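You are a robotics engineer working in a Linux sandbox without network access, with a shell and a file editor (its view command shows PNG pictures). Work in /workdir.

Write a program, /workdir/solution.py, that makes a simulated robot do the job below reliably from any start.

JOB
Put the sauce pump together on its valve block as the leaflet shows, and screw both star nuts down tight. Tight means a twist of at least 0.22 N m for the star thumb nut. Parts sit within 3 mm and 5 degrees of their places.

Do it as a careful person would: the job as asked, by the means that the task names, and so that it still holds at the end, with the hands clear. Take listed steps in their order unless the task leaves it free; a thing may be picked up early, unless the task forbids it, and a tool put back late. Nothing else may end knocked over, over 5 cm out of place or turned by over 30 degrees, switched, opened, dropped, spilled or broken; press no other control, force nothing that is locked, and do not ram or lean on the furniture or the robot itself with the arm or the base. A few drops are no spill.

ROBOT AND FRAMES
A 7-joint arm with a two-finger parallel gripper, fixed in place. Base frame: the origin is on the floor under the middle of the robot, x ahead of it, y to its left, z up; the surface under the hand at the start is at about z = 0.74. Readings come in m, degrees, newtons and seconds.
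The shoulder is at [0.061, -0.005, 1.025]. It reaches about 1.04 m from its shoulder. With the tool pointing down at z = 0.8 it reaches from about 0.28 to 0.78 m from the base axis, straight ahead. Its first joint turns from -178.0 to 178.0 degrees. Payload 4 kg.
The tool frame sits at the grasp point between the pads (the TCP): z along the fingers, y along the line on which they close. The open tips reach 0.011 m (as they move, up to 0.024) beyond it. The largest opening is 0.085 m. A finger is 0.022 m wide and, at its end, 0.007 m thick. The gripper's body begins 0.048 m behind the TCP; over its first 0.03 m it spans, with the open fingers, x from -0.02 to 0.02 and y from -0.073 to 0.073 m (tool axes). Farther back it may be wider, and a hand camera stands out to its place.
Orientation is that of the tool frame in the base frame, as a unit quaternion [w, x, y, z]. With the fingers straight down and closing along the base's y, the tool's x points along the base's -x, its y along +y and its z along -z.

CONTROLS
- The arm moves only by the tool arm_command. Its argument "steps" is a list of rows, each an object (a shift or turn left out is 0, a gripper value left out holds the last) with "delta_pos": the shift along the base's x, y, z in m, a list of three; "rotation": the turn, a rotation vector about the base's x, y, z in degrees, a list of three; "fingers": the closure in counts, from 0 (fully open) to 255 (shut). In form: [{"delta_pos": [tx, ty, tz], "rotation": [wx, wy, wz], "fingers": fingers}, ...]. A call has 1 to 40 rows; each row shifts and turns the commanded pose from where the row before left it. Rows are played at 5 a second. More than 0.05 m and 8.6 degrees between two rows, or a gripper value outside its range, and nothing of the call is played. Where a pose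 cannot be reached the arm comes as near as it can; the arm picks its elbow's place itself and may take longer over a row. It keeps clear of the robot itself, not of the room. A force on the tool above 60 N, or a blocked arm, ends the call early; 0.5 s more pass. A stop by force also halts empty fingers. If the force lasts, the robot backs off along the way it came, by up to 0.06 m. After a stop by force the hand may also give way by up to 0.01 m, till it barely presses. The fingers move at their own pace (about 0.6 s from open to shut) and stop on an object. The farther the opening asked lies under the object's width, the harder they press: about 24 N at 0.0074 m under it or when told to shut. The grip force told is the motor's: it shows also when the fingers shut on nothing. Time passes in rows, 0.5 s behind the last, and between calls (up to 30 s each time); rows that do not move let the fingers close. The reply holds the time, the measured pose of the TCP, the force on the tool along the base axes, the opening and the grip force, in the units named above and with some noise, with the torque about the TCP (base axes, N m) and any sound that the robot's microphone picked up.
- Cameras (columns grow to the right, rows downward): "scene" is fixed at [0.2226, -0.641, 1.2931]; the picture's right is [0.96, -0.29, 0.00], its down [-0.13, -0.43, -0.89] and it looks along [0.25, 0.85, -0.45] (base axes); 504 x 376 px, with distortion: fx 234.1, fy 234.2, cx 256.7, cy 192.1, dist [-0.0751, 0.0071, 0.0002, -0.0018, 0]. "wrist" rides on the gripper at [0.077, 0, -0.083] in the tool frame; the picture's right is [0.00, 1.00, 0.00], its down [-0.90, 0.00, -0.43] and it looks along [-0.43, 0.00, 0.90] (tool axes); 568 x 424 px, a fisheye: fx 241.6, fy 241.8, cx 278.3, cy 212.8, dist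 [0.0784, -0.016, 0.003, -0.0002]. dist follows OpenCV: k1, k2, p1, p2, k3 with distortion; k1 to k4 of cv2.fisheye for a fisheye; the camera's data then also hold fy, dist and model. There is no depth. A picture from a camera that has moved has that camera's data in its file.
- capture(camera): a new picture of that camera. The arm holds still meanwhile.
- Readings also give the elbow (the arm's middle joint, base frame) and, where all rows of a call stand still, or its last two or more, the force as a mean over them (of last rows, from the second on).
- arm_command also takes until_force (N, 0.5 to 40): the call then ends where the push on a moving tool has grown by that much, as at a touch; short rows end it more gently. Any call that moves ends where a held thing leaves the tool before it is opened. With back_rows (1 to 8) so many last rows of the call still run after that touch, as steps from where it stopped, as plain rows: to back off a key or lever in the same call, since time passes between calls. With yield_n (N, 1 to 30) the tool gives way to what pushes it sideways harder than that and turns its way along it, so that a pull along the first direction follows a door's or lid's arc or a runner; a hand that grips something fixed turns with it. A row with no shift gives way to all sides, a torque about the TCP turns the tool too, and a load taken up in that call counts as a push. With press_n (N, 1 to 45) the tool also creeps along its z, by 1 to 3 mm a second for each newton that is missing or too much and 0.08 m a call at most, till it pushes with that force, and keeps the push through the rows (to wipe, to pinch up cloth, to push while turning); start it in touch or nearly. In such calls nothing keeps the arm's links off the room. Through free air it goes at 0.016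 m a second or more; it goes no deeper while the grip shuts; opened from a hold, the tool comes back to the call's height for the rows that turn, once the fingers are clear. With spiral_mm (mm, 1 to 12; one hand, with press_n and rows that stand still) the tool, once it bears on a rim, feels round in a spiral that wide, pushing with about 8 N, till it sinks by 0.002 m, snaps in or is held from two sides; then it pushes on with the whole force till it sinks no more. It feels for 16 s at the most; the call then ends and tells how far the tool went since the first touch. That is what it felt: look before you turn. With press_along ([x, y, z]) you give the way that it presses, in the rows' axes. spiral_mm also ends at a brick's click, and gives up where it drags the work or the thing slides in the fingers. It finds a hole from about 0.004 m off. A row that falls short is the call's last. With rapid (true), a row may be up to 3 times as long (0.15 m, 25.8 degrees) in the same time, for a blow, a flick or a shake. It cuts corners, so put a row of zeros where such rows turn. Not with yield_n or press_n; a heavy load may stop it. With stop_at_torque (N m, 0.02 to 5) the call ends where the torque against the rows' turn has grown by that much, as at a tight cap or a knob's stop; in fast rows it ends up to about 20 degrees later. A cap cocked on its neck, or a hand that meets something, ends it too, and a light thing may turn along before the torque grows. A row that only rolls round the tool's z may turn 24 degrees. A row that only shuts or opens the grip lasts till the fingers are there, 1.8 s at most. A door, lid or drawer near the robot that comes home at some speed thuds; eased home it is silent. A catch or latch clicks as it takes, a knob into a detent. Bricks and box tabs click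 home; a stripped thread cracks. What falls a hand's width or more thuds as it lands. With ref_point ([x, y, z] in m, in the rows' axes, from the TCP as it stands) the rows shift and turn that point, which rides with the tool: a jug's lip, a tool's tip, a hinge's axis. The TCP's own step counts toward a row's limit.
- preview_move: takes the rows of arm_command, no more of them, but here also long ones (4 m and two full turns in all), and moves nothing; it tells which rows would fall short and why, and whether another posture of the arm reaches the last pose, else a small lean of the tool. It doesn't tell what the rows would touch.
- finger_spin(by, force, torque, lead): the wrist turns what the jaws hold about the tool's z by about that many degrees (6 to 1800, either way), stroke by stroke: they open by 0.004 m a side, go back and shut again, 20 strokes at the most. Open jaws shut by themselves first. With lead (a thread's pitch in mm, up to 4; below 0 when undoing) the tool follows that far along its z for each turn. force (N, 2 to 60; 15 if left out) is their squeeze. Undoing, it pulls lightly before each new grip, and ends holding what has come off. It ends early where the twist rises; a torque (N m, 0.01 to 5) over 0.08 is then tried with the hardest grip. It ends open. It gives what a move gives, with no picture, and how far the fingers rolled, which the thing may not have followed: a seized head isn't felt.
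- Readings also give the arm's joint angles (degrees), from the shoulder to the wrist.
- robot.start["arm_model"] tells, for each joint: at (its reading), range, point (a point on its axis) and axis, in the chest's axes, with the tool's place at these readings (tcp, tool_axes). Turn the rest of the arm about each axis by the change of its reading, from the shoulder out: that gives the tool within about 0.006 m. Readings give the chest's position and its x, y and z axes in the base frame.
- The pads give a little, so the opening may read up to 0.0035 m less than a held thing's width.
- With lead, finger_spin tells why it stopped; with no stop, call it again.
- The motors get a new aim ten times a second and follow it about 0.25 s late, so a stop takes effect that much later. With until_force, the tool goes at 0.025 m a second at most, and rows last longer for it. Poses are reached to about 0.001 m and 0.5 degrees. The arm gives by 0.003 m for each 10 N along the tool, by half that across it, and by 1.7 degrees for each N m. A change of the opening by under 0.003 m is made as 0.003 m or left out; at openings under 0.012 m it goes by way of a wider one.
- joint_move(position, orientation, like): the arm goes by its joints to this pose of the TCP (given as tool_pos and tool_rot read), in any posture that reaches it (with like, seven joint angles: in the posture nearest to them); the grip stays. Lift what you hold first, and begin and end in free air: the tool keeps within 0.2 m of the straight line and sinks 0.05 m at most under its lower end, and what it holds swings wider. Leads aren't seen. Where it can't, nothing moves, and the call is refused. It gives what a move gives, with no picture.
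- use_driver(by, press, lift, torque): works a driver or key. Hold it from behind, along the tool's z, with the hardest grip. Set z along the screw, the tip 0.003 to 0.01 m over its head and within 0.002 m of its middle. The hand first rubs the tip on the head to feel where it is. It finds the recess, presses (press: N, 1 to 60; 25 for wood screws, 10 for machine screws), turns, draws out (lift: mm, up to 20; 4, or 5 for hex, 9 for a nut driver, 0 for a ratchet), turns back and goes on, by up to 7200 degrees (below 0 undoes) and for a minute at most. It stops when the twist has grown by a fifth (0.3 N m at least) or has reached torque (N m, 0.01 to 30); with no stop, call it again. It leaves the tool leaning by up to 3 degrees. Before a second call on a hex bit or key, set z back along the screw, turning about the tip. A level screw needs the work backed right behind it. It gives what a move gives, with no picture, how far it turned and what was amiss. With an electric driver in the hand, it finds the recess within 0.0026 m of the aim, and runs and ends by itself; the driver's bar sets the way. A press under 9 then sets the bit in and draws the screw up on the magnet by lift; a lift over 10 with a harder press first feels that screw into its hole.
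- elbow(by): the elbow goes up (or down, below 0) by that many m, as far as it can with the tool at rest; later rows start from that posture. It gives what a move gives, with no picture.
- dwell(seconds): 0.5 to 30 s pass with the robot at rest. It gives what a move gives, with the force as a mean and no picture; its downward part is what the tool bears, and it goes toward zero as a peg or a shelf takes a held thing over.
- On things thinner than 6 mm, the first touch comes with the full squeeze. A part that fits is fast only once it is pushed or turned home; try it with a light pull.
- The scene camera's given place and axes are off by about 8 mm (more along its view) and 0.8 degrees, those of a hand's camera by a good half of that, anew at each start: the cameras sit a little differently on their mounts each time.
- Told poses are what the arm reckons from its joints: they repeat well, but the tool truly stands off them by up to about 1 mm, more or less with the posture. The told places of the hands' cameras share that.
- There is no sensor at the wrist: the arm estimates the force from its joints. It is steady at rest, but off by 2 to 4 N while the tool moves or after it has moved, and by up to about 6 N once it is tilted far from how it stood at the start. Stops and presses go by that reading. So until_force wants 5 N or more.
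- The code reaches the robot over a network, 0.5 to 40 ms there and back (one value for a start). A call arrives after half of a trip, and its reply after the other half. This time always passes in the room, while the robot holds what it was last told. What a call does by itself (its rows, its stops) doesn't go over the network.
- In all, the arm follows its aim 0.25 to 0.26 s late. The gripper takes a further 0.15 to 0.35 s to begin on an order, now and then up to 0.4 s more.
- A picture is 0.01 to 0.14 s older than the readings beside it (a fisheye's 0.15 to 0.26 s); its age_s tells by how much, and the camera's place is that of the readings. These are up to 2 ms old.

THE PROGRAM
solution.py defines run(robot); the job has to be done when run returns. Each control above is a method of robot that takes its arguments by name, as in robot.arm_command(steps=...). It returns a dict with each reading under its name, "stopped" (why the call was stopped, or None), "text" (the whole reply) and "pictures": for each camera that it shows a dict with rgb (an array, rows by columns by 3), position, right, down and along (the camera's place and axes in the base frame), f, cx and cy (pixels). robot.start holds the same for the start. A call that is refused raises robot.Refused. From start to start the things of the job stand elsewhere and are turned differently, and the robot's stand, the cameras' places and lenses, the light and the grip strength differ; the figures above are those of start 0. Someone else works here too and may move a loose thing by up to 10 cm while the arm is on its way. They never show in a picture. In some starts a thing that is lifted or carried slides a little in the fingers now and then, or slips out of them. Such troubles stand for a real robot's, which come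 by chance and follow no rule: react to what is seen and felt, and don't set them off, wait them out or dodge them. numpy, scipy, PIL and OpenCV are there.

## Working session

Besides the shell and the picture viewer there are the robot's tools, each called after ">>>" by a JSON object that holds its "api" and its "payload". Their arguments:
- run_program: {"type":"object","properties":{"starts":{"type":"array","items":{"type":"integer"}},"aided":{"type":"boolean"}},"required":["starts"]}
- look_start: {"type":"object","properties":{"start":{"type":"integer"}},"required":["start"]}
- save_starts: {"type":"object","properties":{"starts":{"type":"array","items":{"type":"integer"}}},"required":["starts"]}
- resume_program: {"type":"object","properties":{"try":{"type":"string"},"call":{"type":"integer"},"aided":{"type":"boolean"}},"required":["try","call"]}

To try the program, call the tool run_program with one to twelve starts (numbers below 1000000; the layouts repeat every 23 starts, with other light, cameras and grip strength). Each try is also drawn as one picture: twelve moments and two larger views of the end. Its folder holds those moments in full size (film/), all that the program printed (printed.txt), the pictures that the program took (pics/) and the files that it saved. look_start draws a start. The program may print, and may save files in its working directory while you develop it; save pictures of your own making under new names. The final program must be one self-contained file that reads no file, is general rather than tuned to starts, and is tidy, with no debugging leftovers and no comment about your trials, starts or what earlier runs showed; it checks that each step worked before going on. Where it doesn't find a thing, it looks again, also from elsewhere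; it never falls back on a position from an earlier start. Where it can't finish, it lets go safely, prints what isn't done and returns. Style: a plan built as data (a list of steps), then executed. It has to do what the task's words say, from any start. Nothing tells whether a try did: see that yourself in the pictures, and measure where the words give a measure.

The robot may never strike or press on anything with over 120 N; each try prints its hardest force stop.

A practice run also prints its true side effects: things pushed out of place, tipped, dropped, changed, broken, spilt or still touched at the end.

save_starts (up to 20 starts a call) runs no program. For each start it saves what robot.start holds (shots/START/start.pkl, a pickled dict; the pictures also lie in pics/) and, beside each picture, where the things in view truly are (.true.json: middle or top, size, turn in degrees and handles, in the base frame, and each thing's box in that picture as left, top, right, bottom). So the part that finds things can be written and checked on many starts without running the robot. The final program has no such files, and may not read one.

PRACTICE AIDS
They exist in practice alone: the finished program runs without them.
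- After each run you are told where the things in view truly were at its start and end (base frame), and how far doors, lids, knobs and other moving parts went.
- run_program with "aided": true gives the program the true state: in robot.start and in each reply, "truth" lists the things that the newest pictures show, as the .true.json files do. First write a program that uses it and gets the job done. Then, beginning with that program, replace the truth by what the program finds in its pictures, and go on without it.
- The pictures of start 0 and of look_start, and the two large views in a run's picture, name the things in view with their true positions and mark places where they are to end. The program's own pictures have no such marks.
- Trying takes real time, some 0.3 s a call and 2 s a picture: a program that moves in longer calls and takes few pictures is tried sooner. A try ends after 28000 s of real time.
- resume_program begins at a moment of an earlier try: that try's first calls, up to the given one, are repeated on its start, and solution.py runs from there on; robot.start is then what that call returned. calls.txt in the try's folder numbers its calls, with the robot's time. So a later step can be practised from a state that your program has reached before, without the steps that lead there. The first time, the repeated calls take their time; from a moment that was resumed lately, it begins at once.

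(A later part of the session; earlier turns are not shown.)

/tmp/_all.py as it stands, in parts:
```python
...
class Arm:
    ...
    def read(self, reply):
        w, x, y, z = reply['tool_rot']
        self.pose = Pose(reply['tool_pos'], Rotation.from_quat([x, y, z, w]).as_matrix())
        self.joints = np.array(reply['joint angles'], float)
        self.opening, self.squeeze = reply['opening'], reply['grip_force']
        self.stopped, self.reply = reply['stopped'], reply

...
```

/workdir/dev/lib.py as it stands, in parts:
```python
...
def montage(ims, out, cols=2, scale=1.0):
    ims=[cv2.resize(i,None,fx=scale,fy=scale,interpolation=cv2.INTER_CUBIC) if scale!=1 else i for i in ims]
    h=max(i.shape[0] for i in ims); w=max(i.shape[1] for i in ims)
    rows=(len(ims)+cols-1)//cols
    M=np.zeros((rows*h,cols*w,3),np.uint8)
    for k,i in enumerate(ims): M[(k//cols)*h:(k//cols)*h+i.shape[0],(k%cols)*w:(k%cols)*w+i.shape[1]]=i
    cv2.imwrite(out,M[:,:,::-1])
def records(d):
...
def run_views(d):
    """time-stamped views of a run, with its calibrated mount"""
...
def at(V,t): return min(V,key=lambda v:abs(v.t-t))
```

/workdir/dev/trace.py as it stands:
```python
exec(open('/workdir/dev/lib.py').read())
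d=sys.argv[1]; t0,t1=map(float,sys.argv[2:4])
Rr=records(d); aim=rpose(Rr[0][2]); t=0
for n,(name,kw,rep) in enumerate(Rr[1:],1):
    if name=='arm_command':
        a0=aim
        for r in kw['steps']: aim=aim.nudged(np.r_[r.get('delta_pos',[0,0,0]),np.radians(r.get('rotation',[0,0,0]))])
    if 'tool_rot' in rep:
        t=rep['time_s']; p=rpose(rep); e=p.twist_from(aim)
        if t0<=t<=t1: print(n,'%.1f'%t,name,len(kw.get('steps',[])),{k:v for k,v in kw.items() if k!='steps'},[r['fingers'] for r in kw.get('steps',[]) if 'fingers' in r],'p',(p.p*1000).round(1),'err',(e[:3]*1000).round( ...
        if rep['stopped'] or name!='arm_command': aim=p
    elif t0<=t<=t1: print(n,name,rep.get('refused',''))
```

View /workdir/start0/pics/000_scene.png

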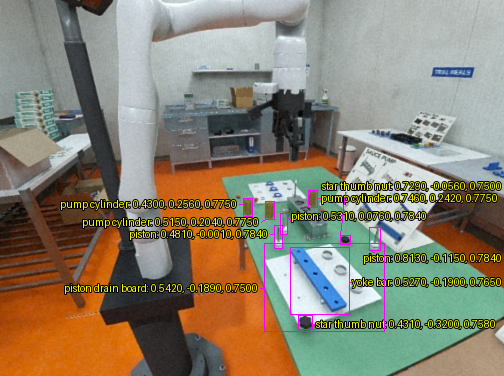

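```bash
cd /workdir && python3 dev/sumlog.py '013_start*' 12 | cut -c1-170; sed -n 1,60p runs/013_start30/log.txt | cut -c1-170
```

```text
== 013_start23
   fit the seal ring 58: the seal ring left the fingers
   fit the seal ring 58: no seal ring was found that the hand could take
   Not done: fit the seal ring 58; fit the pump cylinder -58; fit the pump cylinder 0; fit the pump cylinder 58; fit the piston -58; 
   real 453 cpu 90
== 013_start24
   fit the piston 58: the fingers met something on the way to the piston
   The pump is put together and both nuts are tight.
   real 1090 cpu 96
== 013_start26
   ring 193.4 hold -0.05 0.1 -0.0 0.1/0.0 -0.3 0.0 | 0.13 -15.9 -0.0 -1.0/0.0 -37.1 -0.0 | TRUE 0.2 -0.1 0.5 tilt 0 (0)
   fit the seal ring 58: the seal ring left the fingers
   fit the seal ring 58: no seal ring was found that the hand could take
   ring 466.8 stop lag 0.0 [1.1, 1.2, 1.4]
   ring 466.8 repose [-32.5 43.3 20.7 45.1 -16.2 78.7 97. ] [-40. 43. 0. 46
   fit the seal ring 58: no seal ring was found that the hand could take
   Not done: fit the seal ring 58; fit the pump cylinder -58; fit the pump cylinder 0; fit the pump cylinder 58; fit the piston -58; 
   real 500 cpu 92
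== 013_start27
   ball 104.3 hold 0.14 -0.0 -0.0 15.5/0.0 0.0 0.0 | 0.76 -2.7 0.0 -0.2/0.0 -0.0 -0.0 | TRUE 0.0 0.3 -3.3 tilt 1 (0)
   ring 190.5 hold 0.87 0.1 -0.1 0.2/0.0 -0.2 -0.1 | 0.87 1.1 -0.1 -0.9/0.0 0.7 -0.2 | TRUE 0.7 -0.7 0.1 tilt 4 (0)
   fit the seal ring 58: there is no place to set the seal ring down
   Not done: fit the seal ring 58; fit the pump cylinder -58; fit the pump cylinder 0; fit the pump cylinder 58; fit the piston -58; 
   real 250 cpu 42
== 013_start28
   ball 83.8 hold 0.78 0.3 0.0 -3.1/0.0 0.0 -0.0 | 0.80 -1.4 -0.0 -1.0/0.0 -0.0 -0.0 | TRUE 0.9 -0.2 -2.9 tilt 1 (8)
   ball 104.9 hold 0.84 -1.0 0.1 1.7/-0.0 0.0 0.0 | 0.84 -0.7 0.1 1.4/-0.0 0.0 0.0 | TRUE 1.1 -0.4 0.8 tilt 1 (32)
   ring 150.7 stop lag 0.0 stopped in row 6: the held thing left the tool; the commanded pose is now the measured one [-2.1, 0.3, -0.6]
   fit the seal ring 0: the seal ring left the fingers
   cylinder 279.0 stop lag 0.0 stopped in row 6: the held thing left the tool; the commanded pose is now the measured one [-3.7, 0.8, 3.2]
   fit the pump cylinder 58: the pump cylinder left the fingers
   fit the piston 58: the fingers met something on the way to the piston
   Not done: fit the piston 58; fit the yoke bar 0; fit the star thumb nut -108; fit the star thumb nut 108; tighten the nut at 108 m
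   real 495 cpu 54
== 013_start29
   fit the seal ring 58: the seal ring left the fingers
   fit the seal ring 58: no seal ring was found that the hand could take
   Not done: fit the seal ring 58; fit the pump cylinder -58; fit the pump cylinder 0; fit the pump cylinder 58; fit the piston -58; 
   real 527 cpu 131
== 013_start30
   ring 173.3 sighting 0.46 388 0.6 0.5 -0.1/-0.1 0.0 0.0 | TRUE 0.9 3.9 5.5 tilt 19 (0)
   cylinder 216.3 sighting 0.41 441 -0.7 -0.4 -0.1/0.2 0.9 0.0 | TRUE -0.1 -0.2 -0.0 tilt 0 (0)
   cylinder 236.9 aside pump cylinder [-278. -496. 775.] tilt 0
   cylinder 245.5 hold 0.80 0.0 0.1 0.1/-0.1 -0.2 0.1 | 0.81 0.2 0.1 -0.2/-0.1 -1.2 0.1 | TRUE 0.4 -0.3 0.4 tilt 179 (0)
   cylinder 261.8 hold 0.70 -0.0 -0.0 -0.1/0.1 -0.1 0.0 | 0.70 -0.0 -0.0 -0.1/0.2 -0.1 0.0 | TRUE -0.3 -0.2 -0.1 tilt 180 (0)
   cylinder 267.0 hold 0.70 -0.1 -0.0 0.2/0.2 0.0 0.0 | 0.70 -0.3 -0.0 0.4/0.2 0.0 0.0 | TRUE -0.6 -0.2 0.2 tilt 180 (0)
   cylinder 310.9 aside pump cylinder [ 326. -384. 775.] tilt 0
   cylinder 316.1 hold 0.79 -0.0 0.0 -0.1/0.0 0.1 -0.0 | 0.79 0.1 0.0 -0.3/0.0 -0.2 -0.0 | TRUE 0.7 -0.5 0.1 tilt 179 (0)
   cylinder 333.4 hold 0.72 -0.0 0.0 0.0/-0.0 -0.1 -0.0 | 0.72 -0.0 0.0 0.0/-0.0 -0.2 -0.0 | TRUE 0.6 -1.3 -0.2 tilt 180 (0)
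   cylinder 336.3 hold 0.59 0.0 0.0 -0.2/-0.2 -0.0 -0.0 | 0.59 0.1 0.0 -0.3/-0.2 -0.1 -0.0 | TRUE 0.6 -1.1 0.1 tilt 180 (0)
   nut 454.2 hold 0.50 0.0 0.0 -0.0/0.0 0.1 -0.0 | 0.67 2.3 0.0 -6.1/0.1 -35.6 0.0 | TRUE 1.6 -0.6 -0.2 tilt 0 (0)
   fit the star thumb nut -108: there is no place to set the star thumb nut down
   Not done: fit the star thumb nut -108; fit the star thumb nut 108; tighten the nut at 108 mm; tighten the nut at -108 mm; tighten 
   real 522 cpu 74
== 013_start31
   ring 169.7 sighting 0.47 398 -0.2 0.0 -0.2/-0.1 -0.2 0.0 | TRUE -3.0 -2.7 7.4 tilt 24 (0)
   fit the pump cylinder -58: the fingers met something on the way to the pump cylinder
   piston 329.0 stop lag 0.0 stopped in row 8: the held thing left the tool; the commanded pose is now the measured one [-0.4, 0.0, -3.5]
   fit the piston 0: the piston left the fingers
   fit the piston 58: the piston is no longer where it was
   Not done: fit the piston 58; fit the yoke bar 0; fit the star thumb nut -108; fit the star thumb nut 108; tighten the nut at 108 m
   real 531 cpu 85
hold ball 0.00/0.76/0.87; hold cylinder 0.49/0.72/0.90; hold nut 0.50/0.72/0.81; hold piston 0.48/0.81/0.84; hold ring -0.05/0.81/0.94; hold yoke 0.91/0.93/0.96; left cyl
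  48.8 before 2.0 4.2 -2.5/-0.1 -0.0 0.3 | [ 218.8 -496.   740. ] -0.06965637319166204
  48.8 after  1.6 3.4 -2.1/-0.1 -0.0 0.2 | [ 219.1 -495.9  740. ] -0.10192757742935347
  48.8 survey bar 0.91 ball 0.91 ball 0.89 ball 0.85 ring 0.83 ring 0.82 ring 0.78 cylinder 0.74 cylinder 0.63 cylinder 0.55 nut 0.66 nut 0.62 piston 0.77 piston 0.75 pis
  48.8 grasp valve ball [ 335.6 -384.3  751. ] tilt 0 cost 0.1 slant 0 grip 0 open 40
  64.1    watch valve ball True 0.87 (0.89) -0.6 -0.2 0.0/-0.0 0.0 -0.0 | TRUE 1.0 1.5 0.0 tilt 0 (0)
  64.1 grasp valve ball [ 335.  -384.5  751. ] tilt 0 cost 0.1 slant 0 grip 0 open 40
  66.1    watch valve ball True 0.89 (0.89) -0.0 -0.2 -0.0/0.0 -0.0 -0.1 | TRUE 1.0 1.7 0.0 tilt 0 (0)
  71.1    closed 21.6 19.5 off -0.3 -0.2 0.4/0.4 -0.0 -0.1 |
  71.1    taken 0.78 0.6 0.2 0.4/-0.0 0.0 0.0 | TRUE 1.1 -0.8 -0.0 tilt 1 (0)
  72.9    hold 0.79 -0.1 0.0 -0.2/-0.0 0.0 0.0 | 0.85 -2.0 -0.0 2.2/-0.0 0.0 0.0 | TRUE 1.0 0.3 -0.5 tilt 1 (0)
  72.9 seat valve ball cost 0.0 drop 31.8
  75.8    hold 0.72 -0.1 0.0 0.0/-0.0 0.0 0.0 | 0.83 -2.0 -0.0 2.4/-0.0 0.0 0.0 | TRUE 1.3 0.0 0.7 tilt 1 (0)
  75.8    block 0.7 0.2 0.8/-0.0 -0.1 0.0 | 0.79 1674
  78.1    left -0.6 0.0 0.5/0.3 0.2 -0.4 | [0.4, 0.9, 0.4] [-0.1, 0.18, 0.11]
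  80.5    sighting 0.70 63 -0.2 -0.1 0.0/0.0 0.0 0.0 | TRUE 0.9 0.8 -0.0 tilt 1 (0)
  80.5 grasp valve ball [ 474.  -415.5  759. ] tilt 0 cost 0.2 slant 0 grip 0 open 40
  84.5    watch valve ball True 0.88 (0.91) -0.1 -0.7 -0.0/0.0 -0.0 -0.0 | TRUE 0.1 1.2 -0.0 tilt 0 (0)
  84.5 grasp valve ball [ 473.9 -416.2  759. ] tilt 0 cost 0.0 slant 0 grip 0 open 40
  86.5    watch valve ball True 0.89 (0.91) 0.1 -0.1 -0.0/0.0 -0.0 -0.1 | TRUE -0.0 1.4 -0.0 tilt 0 (0)
  91.2    closed 21.6 20.0 off -0.1 0.2 0.2/0.0 0.3 -0.0 |
  91.2    taken 0.64 0.3 0.1 0.2/-0.0 0.0 0.0 | TRUE 0.8 0.4 -0.0 tilt 1 (0)
  93.0    hold 0.84 -0.1 0.0 -0.2/-0.0 0.0 0.0 | 0.85 -1.4 0.0 1.3/-0.0 0.0 0.0 | TRUE 1.1 1.0 0.2 tilt 1 (0)
  93.0 seat valve ball cost 0.1 drop 31.9
  97.0    hold 0.74 -0.1 0.0 0.2/-0.0 0.0 0.0 | 0.83 -2.1 -0.0 2.7/-0.0 0.0 0.0 | TRUE 1.3 0.6 0.4 tilt 1 (0)
  97.0    block 0.3 0.5 0.4/0.1 -0.1 -0.0 | 0.75 2010
  99.0    left 0.4 1.0 1.9/0.0 0.1 0.2 | [0.8, 0.5, 1.1] [-0.09, 0.15, 0.12]
 101.5    sighting 0.67 60 1.2 0.5 -0.0/-0.0 0.0 0.0 | TRUE 1.9 1.9 -0.0 tilt 1 (0)
 101.5 grasp valve ball [ 722.7 -395.7  751. ] tilt 0 cost 2.7 slant 16 grip 2 open 40
 106.2    watch valve ball True 0.85 (0.85) 0.2 0.5 -0.0/0.0 0.0 -0.0 | TRUE 0.1 1.2 0.0 tilt 0 (0)
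 106.2 grasp valve ball [ 722.9 -395.2  751. ] tilt 0 cost 2.7 slant 16 grip 2 open 40
 108.2    watch valve ball True 0.86 (0.85) 0.0 0.5 -0.0/0.0 -0.0 -0.2 | TRUE 0.1 0.7 0.0 tilt 0 (0)
 112.6    closed 22.1 19.5 off -1.0 0.3 0.8/-0.1 0.2 0.0 |
 112.6    taken 0.81 -2.3 0.1 0.8/-0.0 -0.0 -0.0 | TRUE 1.1 0.6 -0.7 tilt 1 (16)
 114.4    hold 0.76 -0.1 -0.0 -0.3/0.0 0.0 0.0 | 0.80 -1.2 -0.0 1.0/-0.0 0.0 0.0 | TRUE 1.1 0.6 -0.7 tilt 1 (16)
 114.4 seat valve ball cost 0.2 drop 30.5
 119.4    hold 0.72 -0.1 -0.0 0.1/-0.0 0.0 0.0 | 0.79 -1.9 -0.0 2.4/-0.0 0.0 0.0 | TRUE 1.5 -0.8 -0.5 tilt 16 (0)
 119.4    block 0.6 0.1 0.5/-0.0 -0.2 -0.1 | 0.80 1167
 121.6    left 0.3 0.4 1.1/0.1 0.0 -0.3 | [-0.6, -0.5, -0.4] [0.05, -0.17, 0.33]
 124.0    sighting 0.69 61 1.1 0.1 -0.0/0.0 0.0 -0.0 | TRUE 1.9 1.0 0.0 tilt 16 (0)
 124.0 grasp seal ring [ 514.5 -456.4  760.6] tilt 0 cost 1.4 slant 8 grip 0 open 57
 130.7    watch seal ring True 0.88 (0.83) 0.0 -0.1 -0.0/-0.0 -0.0 -0.1 | TRUE 0.5 1.5 -0.6 tilt 0 (0)
 130.7 grasp seal ring [ 514.5 -456.5  760.6] tilt 0 cost 0.8 slant 8 grip 0 open 57
 132.9    watch seal ring True 0.90 (0.83) 0.3 0.5 0.0/0.0 -0.0 -0.2 | TRUE 0.2 1.0 -0.6 tilt 0 (0)
 139.0    closed 28.1 4.1 off 0.9 0.6 2.9/-0.1 0.1 -0.3 |
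 139.0    taken 0.85 0.2 0.2 3.0/0.0 -0.2 0.0 | TRUE -0.6 -0.5 0.5 tilt 0 (0)
 140.8    hold 0.92 -0.1 -0.0 0.0/-0.0 0.1 -0.0 | 0.92 -0.8 -0.0 1.0/-0.0 -1.2 -0.0 | TRUE -0.7 -0.0 0.3 tilt 0 (0)
 140.8 seat seal ring cost 0.2 drop 11.5
 145.2    hold 0.75 0.0 -0.1 0.1/-0.0 -0.0 0.0 | 0.77 -0.2 -0.1 0.5/-0.0 -1.3 -0.0 | TRUE -0.3 0.2 0.0 tilt 0 (0)
 145.2    block -0.3 -0.1 0.7/-0.1 0.0 0.0 | 0.82 1087
 147.8    left -0.5 -0.0 -2.2/-0.1 0.0 0.0 | [0.6, -0.5, 2.5] [-0.2, 0.22, 0.36]
 150.2    sighting 0.88 359 1.1 0.5 -0.2/0.0 -0.2 0.0 | TRUE 1.9 0.8 -0.5 tilt 0 (0)
 150.2 grasp seal ring [ 589.1 -447.6  760.6] tilt 0 cost 1.9 slant 0 grip 0 open 49
 155.3    watch seal ring True 0.88 (0.82) 0.2 -0.1 -0.0/-0.0 0.0 -0.0 | TRUE 0.7 0.8 -0.6 tilt 0 (0)
 155.3 grasp seal ring [ 589.3 -447.8  760.6] tilt 0 cost 1.7 slant 0 grip 0 open 49
 157.2    watch seal ring True 0.90 (0.82) 0.1 0.5 0.0/0.0 -0.0 -0.2 | TRUE 0.5 0.3 -0.7 tilt 0 (0)
 161.8    closed 28.1 3.7 off 0.0 0.1 -0.3/0.2 0.1 0.3 |
 161.8    taken 0.78 -0.3 0.1 -0.1/0.0 0.3 0.2 | TRUE 0.1 -0.7 -0.5 tilt 0 (0)
 163.6    hold 0.89 -0.0 0.0 0.0/-0.0 0.0 -0.0 | 0.89 -0.3 0.0 0.4/-0.0 -0.4 -0.0 | TRUE -0.5 -0.6 -0.5 tilt 0 (0)
 163.6 seat seal ring cost 0.0 drop 14.6
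 168.2    hold 0.77 0.0 0.1 -0.2/-0.0 -0.0 -0.1 | 0.77 0.4 0.1 -0.7/-0.0 0.5 -0.1 | TRUE 0.3 -0.2 0.2 tilt 1 (0)
```

```bash
cd /workdir && for s in 27 28 31; do echo == $s; grep -n -B7 -A4 -E "left the tool" runs/013_start$s/log.txt | cut -c1-150 | grep -v watch | head -30; done; echo; grep -B4 -E " 104.3 +hold" runs/013_start27/log.txt | cut -c1-150;  grep -B3 -E " (83.8|104.9) +hold" runs/013_start28/log.txt | cut -c1-150; grep -B3 -A3 -E " 454.2 +hold" runs/013_start30/log.txt | cut -c1-150; cat runs/013_start28/printed.txt | head
```

```text
== 27
== 28
51- 138.4    sighting 0.92 304 0.6 0.4 -0.2/0.0 0.1 -0.0 | TRUE 0.3 0.1 -0.5 tilt 0 (0)
52- 138.4 grasp seal ring [542.5 369.9 760.5] tilt 0 cost 0.1 slant 0 grip 0 open 57
54- 142.6 grasp seal ring [542.8 370.2 760.5] tilt 0 cost 0.0 slant 0 grip 0 open 57
56- 149.1    closed 28.6 3.7 off 0.8 0.0 1.1/-0.0 -0.1 0.3 |
57- 149.1    taken 0.82 0.3 0.3 1.0/0.0 -0.3 0.1 | TRUE 0.6 -0.5 0.6 tilt 0 (0)
58: 150.7    stop lag 0.0 stopped in row 6: the held thing left the tool; the commanded pose is now the measured one [-2.1, 0.3, -0.6]
59-fit the seal ring 0 mm from the middle of the block: the seal ring left the fingers
60- 175.0 round [543.5 370.2 809.7] ring 0.86 tilt 0 cylinder 0.75 tilt 0 cylinder 0.73 tilt 0 ring 0.92 tilt 0
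61- 175.0 grasp seal ring [543.  370.5 760.6] tilt 0 cost 0.3 slant 0 grip 0 open 57
--
113- 266.9    sighting 0.61 450 0.3 0.5 -0.3/0.2 0.3 0.0 | TRUE 0.3 0.1 -0.0 tilt 0 (0)
114- 266.9 grasp pump cylinder [758.9 202.8 775. ] tilt 0 cost 1.0 slant 8 grip 0 open 58
116- 269.4 grasp pump cylinder [758.9 202.7 775. ] tilt 0 cost 1.0 slant 8 grip 0 open 58
118- 276.8    closed 38.8 24.2 off 0.2 0.6 -0.3/0.2 -0.0 0.2 |
119- 276.8    taken 0.75 -0.7 0.3 -0.1/0.0 -0.1 -0.0 | TRUE 1.2 -0.0 -0.3 tilt 0 (0)
120: 279.0    stop lag 0.0 stopped in row 6: the held thing left the tool; the commanded pose is now the measured one [-3.7, 0.8, 3.2]
121-fit the pump cylinder 58 mm from the middle of the block: the pump cylinder left the fingers
122- 302.8 round [757.9 204.4 834.1] piston 0.84 tilt 0 cylinder 0.85 tilt 0
123- 302.8 grasp pump cylinder [761.1 206.3 774.9] tilt 0 cost 1.1 slant 8 grip 0 open 58
== 31
143- 318.4 grasp piston [484.9 -84.  792.5] tilt 0 cost 0.0 slant 0 grip 0 open 28
145- 324.7    closed 10.0 17.6 off -0.4 0.5 -1.1/0.2 -0.1 -0.0 |
146- 324.7    taken 0.74 -0.6 0.2 -1.0/-0.0 -0.9 -0.0 | TRUE 0.9 0.2 -0.6 tilt 1 (1)
147- 326.5    hold 0.60 -0.1 -0.0 -0.2/0.3 -0.4 0.0 | 0.64 -1.5 -0.0 2.1/-0.0 0.0 -0.0 | TRUE 0.6 0.4 -0.5 tilt 1 (1)
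148- 326.5 seat piston cost 0.0 drop 0.0
149: 329.0    stop lag 0.0 stopped in row 8: the held thing left the tool; the commanded pose is now the measured one [-0.4, 0.0, -3.5]
150-fit the piston 0 mm from the middle of the block: the piston left the fingers
151- 346.4 round [ 543.2   68.8 1008.8] nut 0.76 tilt 0 piston 0.61 tilt 98
152- 346.4 grasp piston [376.  211.6 784.5] tilt 0 cost 0.0 slant 0 grip 0 open 28

  98.9    closed 21.6 21.5 off -0.0 0.2 -0.6/-0.1 -0.1 0.1 |
  98.9    taken 0.76 0.1 0.3 -0.5/-0.0 0.0 0.0 | TRUE 0.2 -0.3 -0.1 tilt 1 (0)
 100.7    hold 0.79 -0.1 0.0 -0.2/-0.0 0.0 0.0 | 0.82 -1.6 -0.0 1.5/-0.0 0.0 0.0 | TRUE 0.5 -0.3 0.2 tilt 1 (0)
 100.7 seat valve ball cost 0.0 drop 32.8
 104.3    hold 0.14 -0.0 -0.0 15.5/0.0 0.0 0.0 | 0.76 -2.7 0.0 -0.2/0.0 -0.0 -0.0 | TRUE 0.0 0.3 -3.3 tilt 1 (0)
  76.6    watch valve ball True 0.89 (0.91) 0.3 -0.1 -0.0/0.0 -0.0 -0.1 | TRUE 0.0 0.3 0.0 tilt 0 (0)
  82.0    closed 21.8 24.0 off 0.8 -0.2 -0.9/0.3 -0.1 0.1 |
  82.0    taken 0.77 0.1 0.4 -0.6/-0.0 0.0 0.0 | TRUE 0.3 -0.1 -0.2 tilt 1 (8)
  83.8    hold 0.78 0.3 0.0 -3.1/0.0 0.0 -0.0 | 0.80 -1.4 -0.0 -1.0/0.0 -0.0 -0.0 | TRUE 0.9 -0.2 -2.9 tilt 1 (8)
--
  98.1    watch valve ball True 0.89 (0.86) -0.0 -0.3 -0.0/-0.0 -0.0 -0.1 | TRUE 0.5 0.4 0.0 tilt 0 (0)
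 103.1    closed 22.1 24.5 off 0.8 0.4 0.2/0.0 0.2 0.3 |
 103.1    taken 0.74 -1.5 0.2 -0.3/0.0 -0.0 -0.0 | TRUE 1.2 -0.3 0.4 tilt 1 (32)
 104.9    hold 0.84 -1.0 0.1 1.7/-0.0 0.0 0.0 | 0.84 -0.7 0.1 1.4/-0.0 0.0 0.0 | TRUE 1.1 -0.4 0.8 tilt 1 (32)
 447.6    watch star thumb nut True 0.66 (0.66) 0.2 0.1 0.0/0.0 -0.0 0.0 | TRUE 1.5 1.2 -0.0 tilt 0 (0)
 452.4    closed 33.6 24.2 off -0.5 0.8 -0.0/0.0 -0.5 0.3 |
 452.4    taken 0.51 0.0 0.2 -0.1/0.0 0.1 0.6 | TRUE 1.9 -0.2 0.1 tilt 0 (0)
 454.2    hold 0.50 0.0 0.0 -0.0/0.0 0.1 -0.0 | 0.67 2.3 0.0 -6.1/0.1 -35.6 0.0 | TRUE 1.6 -0.6 -0.2 tilt 0 (0)
fit the star thumb nut -108 mm from the middle of the block: there is no place to set the star thumb nut down
fit the star thumb nut -108 mm from the middle of the block: there is no place to set the star thumb nut down
fit the star thumb nut -108 mm from the middle of the block: there is no place to set the star thumb nut down
```

```bash
cd /workdir && python3 - <<'E'
import glob,re
for d in sorted(glob.glob('runs/01[23]_start*')):
    L=open(d+'/log.txt').read().split('\n'); kind=''
    for i,l in enumerate(L):
        if ' seat seal ring' in l:
            seg=L[i:i+6]; s=[x for x in seg if 'sighting' in x]; le=[x for x in seg if ' left ' in x]; h=[x for x in seg if ' hold ' in x]
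            if s and le: print(d[5:], l.split('cost')[1], '|', ' '.join(le[0].split()[2:5]), '|', h[0].split('TRUE')[-1], '|', s[0].split()[0], s[0].split()[2], s[0].split('TRUE')[-1])
E
```

```text
013_start23  0.2 drop 14.4 | -0.5 0.1 -2.4/-0.0 |  0.0 0.2 -0.1 tilt 0 (0) | 141.5 0.90  -0.9 -0.2 -0.5 tilt 0 (0)
013_start23  0.0 drop 16.2 | -0.5 0.1 -1.7/0.2 |  0.2 0.3 0.7 tilt 1 (0) | 163.2 0.88  1.2 -0.2 -0.5 tilt 0 (0)
013_start24  0.1 drop 14.5 | -0.4 -0.3 -2.0/-0.1 |  0.2 -0.5 0.2 tilt 1 (0) | 171.3 0.89  0.4 -0.5 -0.5 tilt 0 (0)
013_start24  0.1 drop 15.6 | 0.4 0.0 -2.3/-0.4 |  -0.2 -0.4 0.6 tilt 1 (0) | 193.4 0.89  0.3 -0.5 -0.5 tilt 0 (0)
013_start24  0.3 drop 14.0 | 0.0 0.2 -1.9/0.0 |  0.3 -0.1 -0.0 tilt 1 (0) | 216.9 0.84  0.3 0.4 -0.5 tilt 0 (0)
013_start26  0.2 drop 14.2 | 0.3 -0.4 -2.6/-0.1 |  0.8 -0.4 0.8 tilt 1 (0) | 154.7 0.91  -0.5 -0.4 -0.5 tilt 0 (0)
013_start26  0.0 drop 14.2 | 0.1 -0.1 -2.0/-0.0 |  0.4 -0.9 0.7 tilt 0 (0) | 175.7 0.95  -0.4 -0.4 -0.5 tilt 0 (0)
013_start27  0.0 drop 16.1 | 0.8 0.2 -2.0/0.1 |  -0.3 -0.3 1.2 tilt 1 (0) | 151.8 0.91  1.2 0.3 -0.5 tilt 0 (0)
013_start27  0.0 drop 15.5 | 0.1 -0.4 -2.1/0.0 |  0.3 0.7 0.7 tilt 1 (0) | 175.1 0.92  0.2 -0.7 -0.5 tilt 0 (0)
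013_start28  0.0 drop 13.3 | 0.4 -0.3 -2.1/0.1 |  0.6 -0.8 0.3 tilt 0 (0) | 138.4 0.92  0.3 0.1 -0.5 tilt 0 (0)
013_start28  0.0 drop 14.2 | 0.5 0.4 -1.5/-0.2 |  0.1 -0.8 0.8 tilt 0 (0) | 196.8 0.92  0.3 1.1 -0.5 tilt 0 (0)
013_start28  0.2 drop 15.2 | -0.1 -0.3 -2.1/-0.3 |  0.1 -0.4 0.4 tilt 1 (0) | 217.4 0.88  1.3 1.1 -0.6 tilt 0 (0)
013_start29  0.2 drop 14.5 | -0.7 -0.0 -1.9/-0.1 |  0.8 0.1 0.8 tilt 0 (0) | 156.2 0.90  -0.9 -0.2 -0.5 tilt 0 (0)
013_start29  0.1 drop 15.2 | 0.2 0.5 -1.5/-0.2 |  0.1 0.0 0.4 tilt 1 (0) | 177.6 0.90  -0.9 -1.2 -0.5 tilt 0 (0)
013_start30  0.2 drop 11.5 | -0.5 -0.0 -2.2/-0.1 |  -0.3 0.2 0.0 tilt 0 (0) | 150.2 0.88  1.9 0.8 -0.5 tilt 0 (0)
013_start30  0.0 drop 14.6 | 0.0 -0.3 -2.0/-0.0 |  0.3 -0.2 0.2 tilt 1 (0) | 173.3 0.46  0.9 3.9 5.5 tilt 19 (0)
013_start30  0.0 drop 13.1 | 0.3 0.1 -2.2/0.2 |  -0.8 0.2 0.1 tilt 1 (0) | 194.4 0.91  0.9 1.0 -0.5 tilt 0 (0)
013_start31  0.2 drop 13.5 | 0.1 -0.0 -1.8/0.1 |  -0.3 -0.3 0.6 tilt 1 (0) | 147.7 0.91  0.0 0.3 -0.6 tilt 0 (0)
013_start31  0.0 drop 15.7 | -0.2 -0.6 -1.9/0.1 |  -0.0 -0.2 0.7 tilt 1 (0) | 169.7 0.47  -3.0 -2.7 7.4 tilt 24 (0)
013_start31  0.2 drop 14.5 | -0.2 0.1 -1.7/-0.3 |  -0.2 0.3 0.8 tilt 1 (0) | 191.3 0.86  1.0 0.3 -0.5 tilt 0 (0)
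```

```bash
cd /workdir && python3 - <<'E'
exec(open('/workdir/dev/lib.py').read())
ims=[]
for s,ts in ((30,(168.2,173.3,150.2)),(31,(164,169.7,147.7))):
    V=run_views('runs/013_start%d'%s)
    for t in ts:
        v=at(V,t); print(s,v.t,'tool y',v.tool.R[:,1].round(2),'x',v.tool.R[:,0].round(2))
        ims.append(cv2.resize(v.rgb[130:400,130:430],None,fx=1.6,fy=1.6,interpolation=cv2.INTER_CUBIC))
montage(ims,'view/a.png',3)
E
python3 dev/trace.py runs/013_start30 167 174
```

```text
30 168.2 tool y [-0.87  0.5   0.  ] x [-0.5  -0.87 -0.  ]
30 173.3 tool y [-0.86  0.5   0.  ] x [-0.5  -0.86 -0.  ]
30 150.2 tool y [-0.5   0.87  0.  ] x [-0.87 -0.5   0.  ]
31 164.5 tool y [-0.51 -0.86  0.  ] x [ 0.86 -0.51  0.01]
31 169.7 tool y [-0.51 -0.86 -0.  ] x [ 0.86 -0.51  0.  ]
31 147.7 tool y [-0.87 -0.5  -0.  ] x [ 0.5  -0.87  0.01]
108 168.2 arm_command 19 {} [] p [ 218.9 -496.   844. ] err [-0.1  0.3  0. ] [-0.1   0.12  0.11] F [-0.2, -0.7, 0.5] o 0.0281 
109 capture 
110 169.2 arm_command 1 {} [] p [ 219.  -496.2  844.3] err [ 0.  -0.1 -0.3] [-0.08  0.14  0.22] F [-0.2, -0.7, 0.6] o 0.0281 
111 170.7 arm_command 5 {'until_force': 6} [] p [ 219.  -496.4  827.6] err [ 0.1 -0.4  0.2] [-0.1   0.19  0.04] F [0.6, 1.1, 1.1] o 0.0281 
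112 172.0 arm_command 1 {} [108] p [ 218.9 -496.4  827.6] err [-0.  -0.4  0.2] [-0.1   0.19  0.04] F [0.7, 1.2, 1.0] o 0.0487 
113 173.3 arm_command 4 {} [] p [ 218.6 -496.2  852.9] err [-0.3 -0.2 -0.1] [-0.1   0.19  0.04] F [0.5, -0.1, -1.5] o 0.0487 
114 capture 
```

View /workdir/view/a.png

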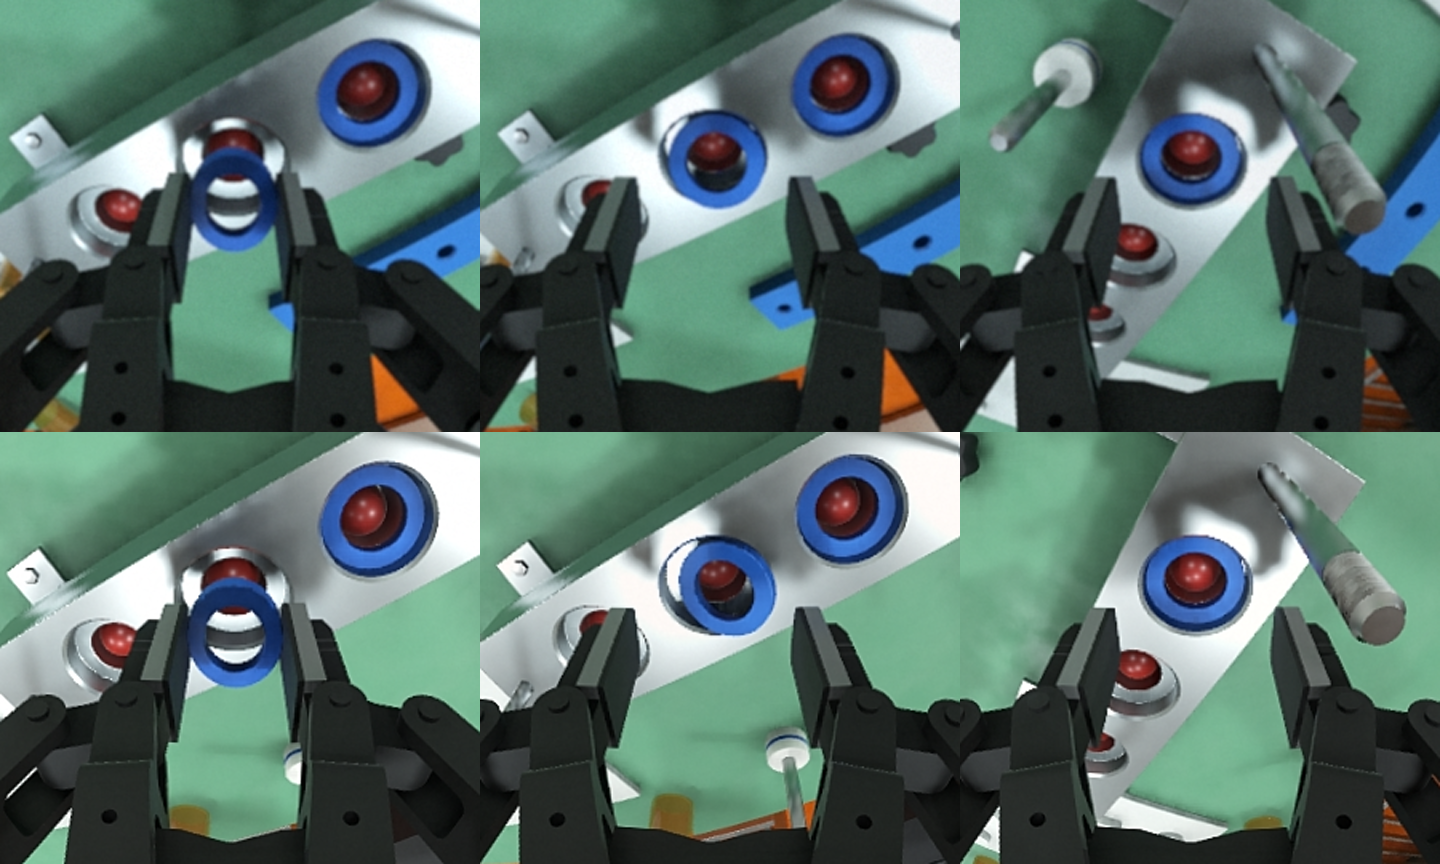

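```bash
cd /workdir && sed -n '/grasp yoke/,$p' runs/013_start24/log.txt | grep -v -E "watch|trim|block" | cut -c1-190; python3 - <<'E'
exec(open('/workdir/dev/lib.py').read())
R=records('runs/013_start24')
for n,kw,rep in R:
    if n=='finger_spin': last=(kw,rep)
print(last[0]); print(last[1]['text'])
E
```

```text
 578.7 grasp yoke bar [819.6   1.9 754.9] tilt 0 cost 4.1 slant 16 grip 2 open 64
 582.8 grasp yoke bar [819.9   1.7 754.9] tilt 0 cost 4.1 slant 16 grip 2 open 64
 590.1    closed 46.0 34.7 off -1.1 -0.6 -0.7/-0.1 -0.2 -0.2 |
 590.1    taken 0.96 0.7 0.2 -0.1/-0.2 -0.1 -0.2 | TRUE -0.2 -1.1 -0.7 tilt 0 (0)
 592.0    hold 0.94 -0.1 0.0 -0.0/0.3 0.1 0.0 | 0.94 -0.1 0.0 0.0/0.3 0.2 0.0 | TRUE 0.2 -0.7 -0.1 tilt 0 (0)
 592.0 seat yoke bar cost 0.7 drop 0.0
 598.0    hold 0.92 -0.1 -0.1 0.1/-0.2 0.0 -0.1 | 0.92 -0.1 -0.1 0.1/-0.2 0.1 -0.0 | TRUE 0.3 -0.3 0.2 tilt 0 (0)
 604.2    stop lag 2.4 stopped in row 8: the force on the tool changed by as much as was asked; the commanded pose now lies on the row's line, as far along as the tool got [1.1, -1.1, -2.1]
 604.2    left 0.1 -0.8 -0.9/0.1 0.0 -0.2 | [1.1, -1.1, -2.1] [0.1, 0.08, 0.16]
 606.7    sighting 0.87 869 -0.6 0.6 -0.6/-0.3 -0.4 0.1 | TRUE -0.7 0.5 0.0 tilt 0 (0)
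 606.7 grasp star thumb nut [566.3   7.  750. ] tilt 0 cost 0.1 slant 0 grip 0 open 52
 610.2 grasp star thumb nut [566.5   6.6 750. ] tilt 0 cost 0.0 slant 0 grip 0 open 52
 616.5    closed 29.2 17.4 off 0.3 -0.2 -0.4/-0.3 -0.0 0.1 |
 616.5    taken 0.68 0.4 0.2 -0.6/-0.2 0.3 -0.4 | TRUE 1.3 0.0 0.1 tilt 1 (0)
 618.4    hold 0.81 0.1 -0.0 -0.1/-0.2 0.1 0.1 | 0.81 0.6 -0.0 -0.8/-0.2 0.6 0.1 | TRUE 1.0 0.4 -0.6 tilt 1 (0)
 618.4 seat star thumb nut cost 0.0 drop 0.0
 621.6    hold 0.68 0.0 0.0 0.1/-0.1 0.1 0.0 | 0.79 0.8 0.0 -3.5/0.0 -36.1 0.1 | TRUE 0.6 -0.4 0.1 tilt 1 (0)
 626.0    stop lag 2.6 stopped in row 3: the force on the tool changed by as much as was asked; the commanded pose now lies on the row's line, as far along as the tool got [1.7, -2.3, -0.3]
 626.0    left 0.7 -0.6 0.2/-0.3 -0.2 0.0 | [1.7, -2.3, -0.3] [0.06, 0.0, 0.05]
 693.3    spin 1010.0 None [ 1.1 -0.  -0.9] -165.7 open 44
 765.2    spin 798.0 None [ 0.3 -0.3 -0.3] -73.3 open 44
 766.5    sighting 0.75 288 -0.1 0.1 0.4/-0.0 0.0 52.0 | TRUE 0.0 -0.1 0.3 tilt 0 (0)
 766.5 grasp star thumb nut [693.3 206.9 757.9] tilt 0 cost 0.3 slant 0 grip 0 open 52
 769.8 grasp star thumb nut [693.6 207.  757.9] tilt 0 cost 0.0 slant 0 grip 0 open 52
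 776.3    closed 32.4 34.2 off -0.3 -0.3 -0.0/0.1 0.1 0.2 |
 776.3    taken 0.61 -0.4 0.1 -0.0/-0.1 0.2 0.8 | TRUE 0.1 0.2 -0.1 tilt 2 (0)
 778.1    hold 0.72 0.0 0.1 -0.0/-0.1 0.1 -0.0 | 0.73 0.2 0.1 -0.2/-0.0 0.7 -0.0 | TRUE 1.0 0.2 0.2 tilt 2 (0)
 778.1 seat star thumb nut cost 0.0 drop 0.0
 781.9    hold 0.72 0.0 0.0 -0.0/-0.1 -0.0 -0.2 | 0.71 0.2 0.0 -0.2/-0.1 -0.0 -0.2 | TRUE 0.0 0.2 -0.7 tilt 1 (0)
 786.3    stop lag 0.7 stopped in row 3: the force on the tool changed by as much as was asked; the commanded pose now lies on the row's line, as far along as the tool got [0.5, -1.4, 1.3]
 786.3    left -0.0 0.1 -0.1/-0.0 0.1 -0.4 | [0.5, -1.4, 1.3] [0.14, -0.08, 0.02]
 849.0    spin 790.0 None [ 0.4  1.  -0.9] -173.5 open 47
 922.2    spin 900.0 None [-0.2 -0.2  0.6] -173.8 open 44
 946.6    spin 126.0 None [0.2 0.1 0.7] -125.7 open 44
 947.9    sighting 0.72 286 -0.2 0.2 0.7/-0.0 -0.0 -0.8 | TRUE -0.3 0.1 0.3 tilt 0 (0)
1001.0    spin 423.0 the twist at the wrist rose to the torque asked for [0.3 0.5 0.1] -48.0 open 44
1002.3    sighting 0.70 284 -0.0 -0.1 0.0/-0.0 -0.0 29.1 | TRUE -0.3 0.1 0.0 tilt 0 (0)
1049.3    spin 231.0 the twist at the wrist rose to the torque asked for [ 0.3 -0.  -1.3] -123.4 open 49
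1050.7    sighting 0.69 287 -0.2 0.3 0.7/-0.0 0.0 53.8 | TRUE 0.0 -0.1 0.0 tilt 0 (0)
1069.2    spin 1.0 the twist at the wrist rose to the torque asked for [ 0.1  0.2 -0.4] -57.5 open 48
1070.5    sighting 0.72 286 -0.2 -0.0 0.2/-0.0 -0.1 29.3 | TRUE -0.3 0.1 0.0 tilt 0 (0)
1087.8    spin 21.0 the twist at the wrist rose to the torque asked for [0.  0.2 0.3] -76.5 open 49
1089.1    sighting 0.75 288 -0.0 0.3 0.5/-0.0 0.0 46.2 | TRUE 0.0 -0.1 0.0 tilt 0 (0)
The pump is put together and both nuts are tight.
real 1090 cpu 96 {'capture': 166, 'arm_command': 387, 'finger_spin': 414} t0 1798161680
{'by': 1800, 'force': 15, 'torque': 0.33, 'lead': 1.25}
time_s: 1087.8
tool_pos: [0.589, 0.2523, 0.9117]
tool_rot: [-0.001, 0.875, -0.485, 0.001]
ft_force: [1.4, 0.4, -0.7]
mean force: [1.32, 0.29, -0.6]
wrist_torque: [-0.25, 0.13, 0.08]
opening: 0.0492
grip_force: 0.0
joint angles: [32.4, 43.7, 14.2, 67.1, -10.4, 70.1, -76.5]
elbow: [0.3101, 0.1509, 1.3282]
chest position: [0.0, -0.0001, 1.0248]
chest axes: [[1.0, 0.0, 0.0], [0.0, 1.0, 0.0], [0.0, 0.0, 1.0]]
fingers rolled: 21.0
strokes: 2
stopped: the twist at the wrist rose to the torque asked for
```

```bash
cd /workdir && sed -n '/round \[ 543.2/,$p' runs/013_start31/log.txt | grep -E "piston|round" | cut -c1-150 | sed -n 1,30p; python3 - <<'E'
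exec(open('/workdir/dev/lib.py').read())
V=run_views('runs/013_start31')
print([round(v.t) for v in V if v.t>330])
E
```

```text
 346.4 round [ 543.2   68.8 1008.8] nut 0.76 tilt 0 piston 0.61 tilt 98
 346.4 grasp piston [376.  211.6 784.5] tilt 0 cost 0.0 slant 0 grip 0 open 28
 350.2    watch piston True 0.84 (0.76) 0.3 -0.0 -0.0/-0.0 -0.0 -0.0 | TRUE 0.6 0.4 -0.5 tilt 0 (0)
 350.2 grasp piston [376.4 211.6 784.5] tilt 0 cost 0.0 slant 0 grip 0 open 28
 352.1    watch piston True 0.83 (0.76) 1.1 -0.1 0.0/-0.0 0.0 0.1 | TRUE -0.5 0.5 -0.6 tilt 0 (0)
 358.3 seat piston cost 0.0 drop 0.0
 370.9 grasp piston [468.7  47.3 751.8] tilt 98 cost 26.3 slant 48 grip 6 open 20
 376.4    watch piston True 0.45 (0.61) 0.9 0.6 -1.4/-1.1 -1.3 -0.6 | TRUE 1.4 1.1 0.6 tilt 99 (100)
 376.4 grasp piston [469.6  47.9 750.4] tilt 100 cost 26.1 slant 48 grip 6 open 28
 380.4    watch piston True 0.25 (0.61) 1.0 0.7 0.4/0.4 0.4 -1.0 | TRUE 0.4 0.4 0.2 tilt 99 (100)
fit the piston 58 mm from the middle of the block: the piston is no longer where it was
 398.8 round [463.9  52.3 807.5] nut 0.72 tilt 0 piston 0.71 tilt 100
 398.8 grasp piston [470.4  48.2 750.7] tilt 100 cost 25.9 slant 48 grip 6 open 28
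 405.1    watch piston True 0.55 (0.71) 0.2 -0.0 0.3/0.5 0.6 -0.2 | TRUE 0.4 0.8 0.0 tilt 99 (99)
 405.1 grasp piston [470.6  48.2 751. ] tilt 99 cost 25.8 slant 48 grip 6 open 28
 409.2    watch piston True 0.25 (0.71) 0.2 0.4 -0.5/-0.5 -0.6 -0.4 | TRUE 0.2 0.4 0.6 tilt 99 (100)
fit the piston 58 mm from the middle of the block: the piston is no longer where it was
 427.6 round [465.3  52.1 808. ] nut 0.72 tilt 0 piston 0.73 tilt 100
 427.6 grasp piston [470.3  48.5 751.4] tilt 100 cost 25.8 slant 48 grip 6 open 28
 433.9    watch piston True 0.56 (0.73) -0.0 0.1 -0.5/-0.0 -0.0 -0.0 | TRUE 0.8 0.4 0.1 tilt 99 (100)
 433.9 grasp piston [470.2  48.6 750.9] tilt 100 cost 25.8 slant 48 grip 6 open 28
 438.1    watch piston True 0.29 (0.73) 0.4 0.3 -0.0/0.1 0.1 -0.4 | TRUE 0.3 0.1 0.1 tilt 99 (100)
fit the piston 58 mm from the middle of the block: the piston is no longer where it was
 456.5 round [464.9  52.9 808.8] nut 0.72 tilt 0 piston 0.67 tilt 98
 456.5 grasp piston [468.9  47.5 752.3] tilt 98 cost 26.2 slant 48 grip 6 open 20
 463.2    watch piston True 0.52 (0.67) -0.2 0.6 -0.8/-0.1 -0.1 -0.0 | TRUE 2.3 0.9 -0.6 tilt 99 (99)
 463.2 grasp piston [468.7  48.1 751.6] tilt 99 cost 26.2 slant 48 grip 6 open 20
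 467.4    watch piston True 0.25 (0.67) 1.8 0.2 -0.7/-0.4 -0.5 -1.0 | TRUE 0.5 0.6 0.1 tilt 99 (99)
fit the piston 58 mm from the middle of the block: the piston is no longer where it was
 486.2 round [463.5  52.3 808.5] nut 0.72 tilt 0 piston 0.66 tilt 98
[338, 342, 346, 350, 352, 356, 358, 361, 371, 376, 380, 390, 395, 399, 405, 409, 419, 423, 428, 434, 438, 448, 452, 456, 463, 467, 478, 482, 486, 493, 497, 507, 511, 515, 522, 526]
```

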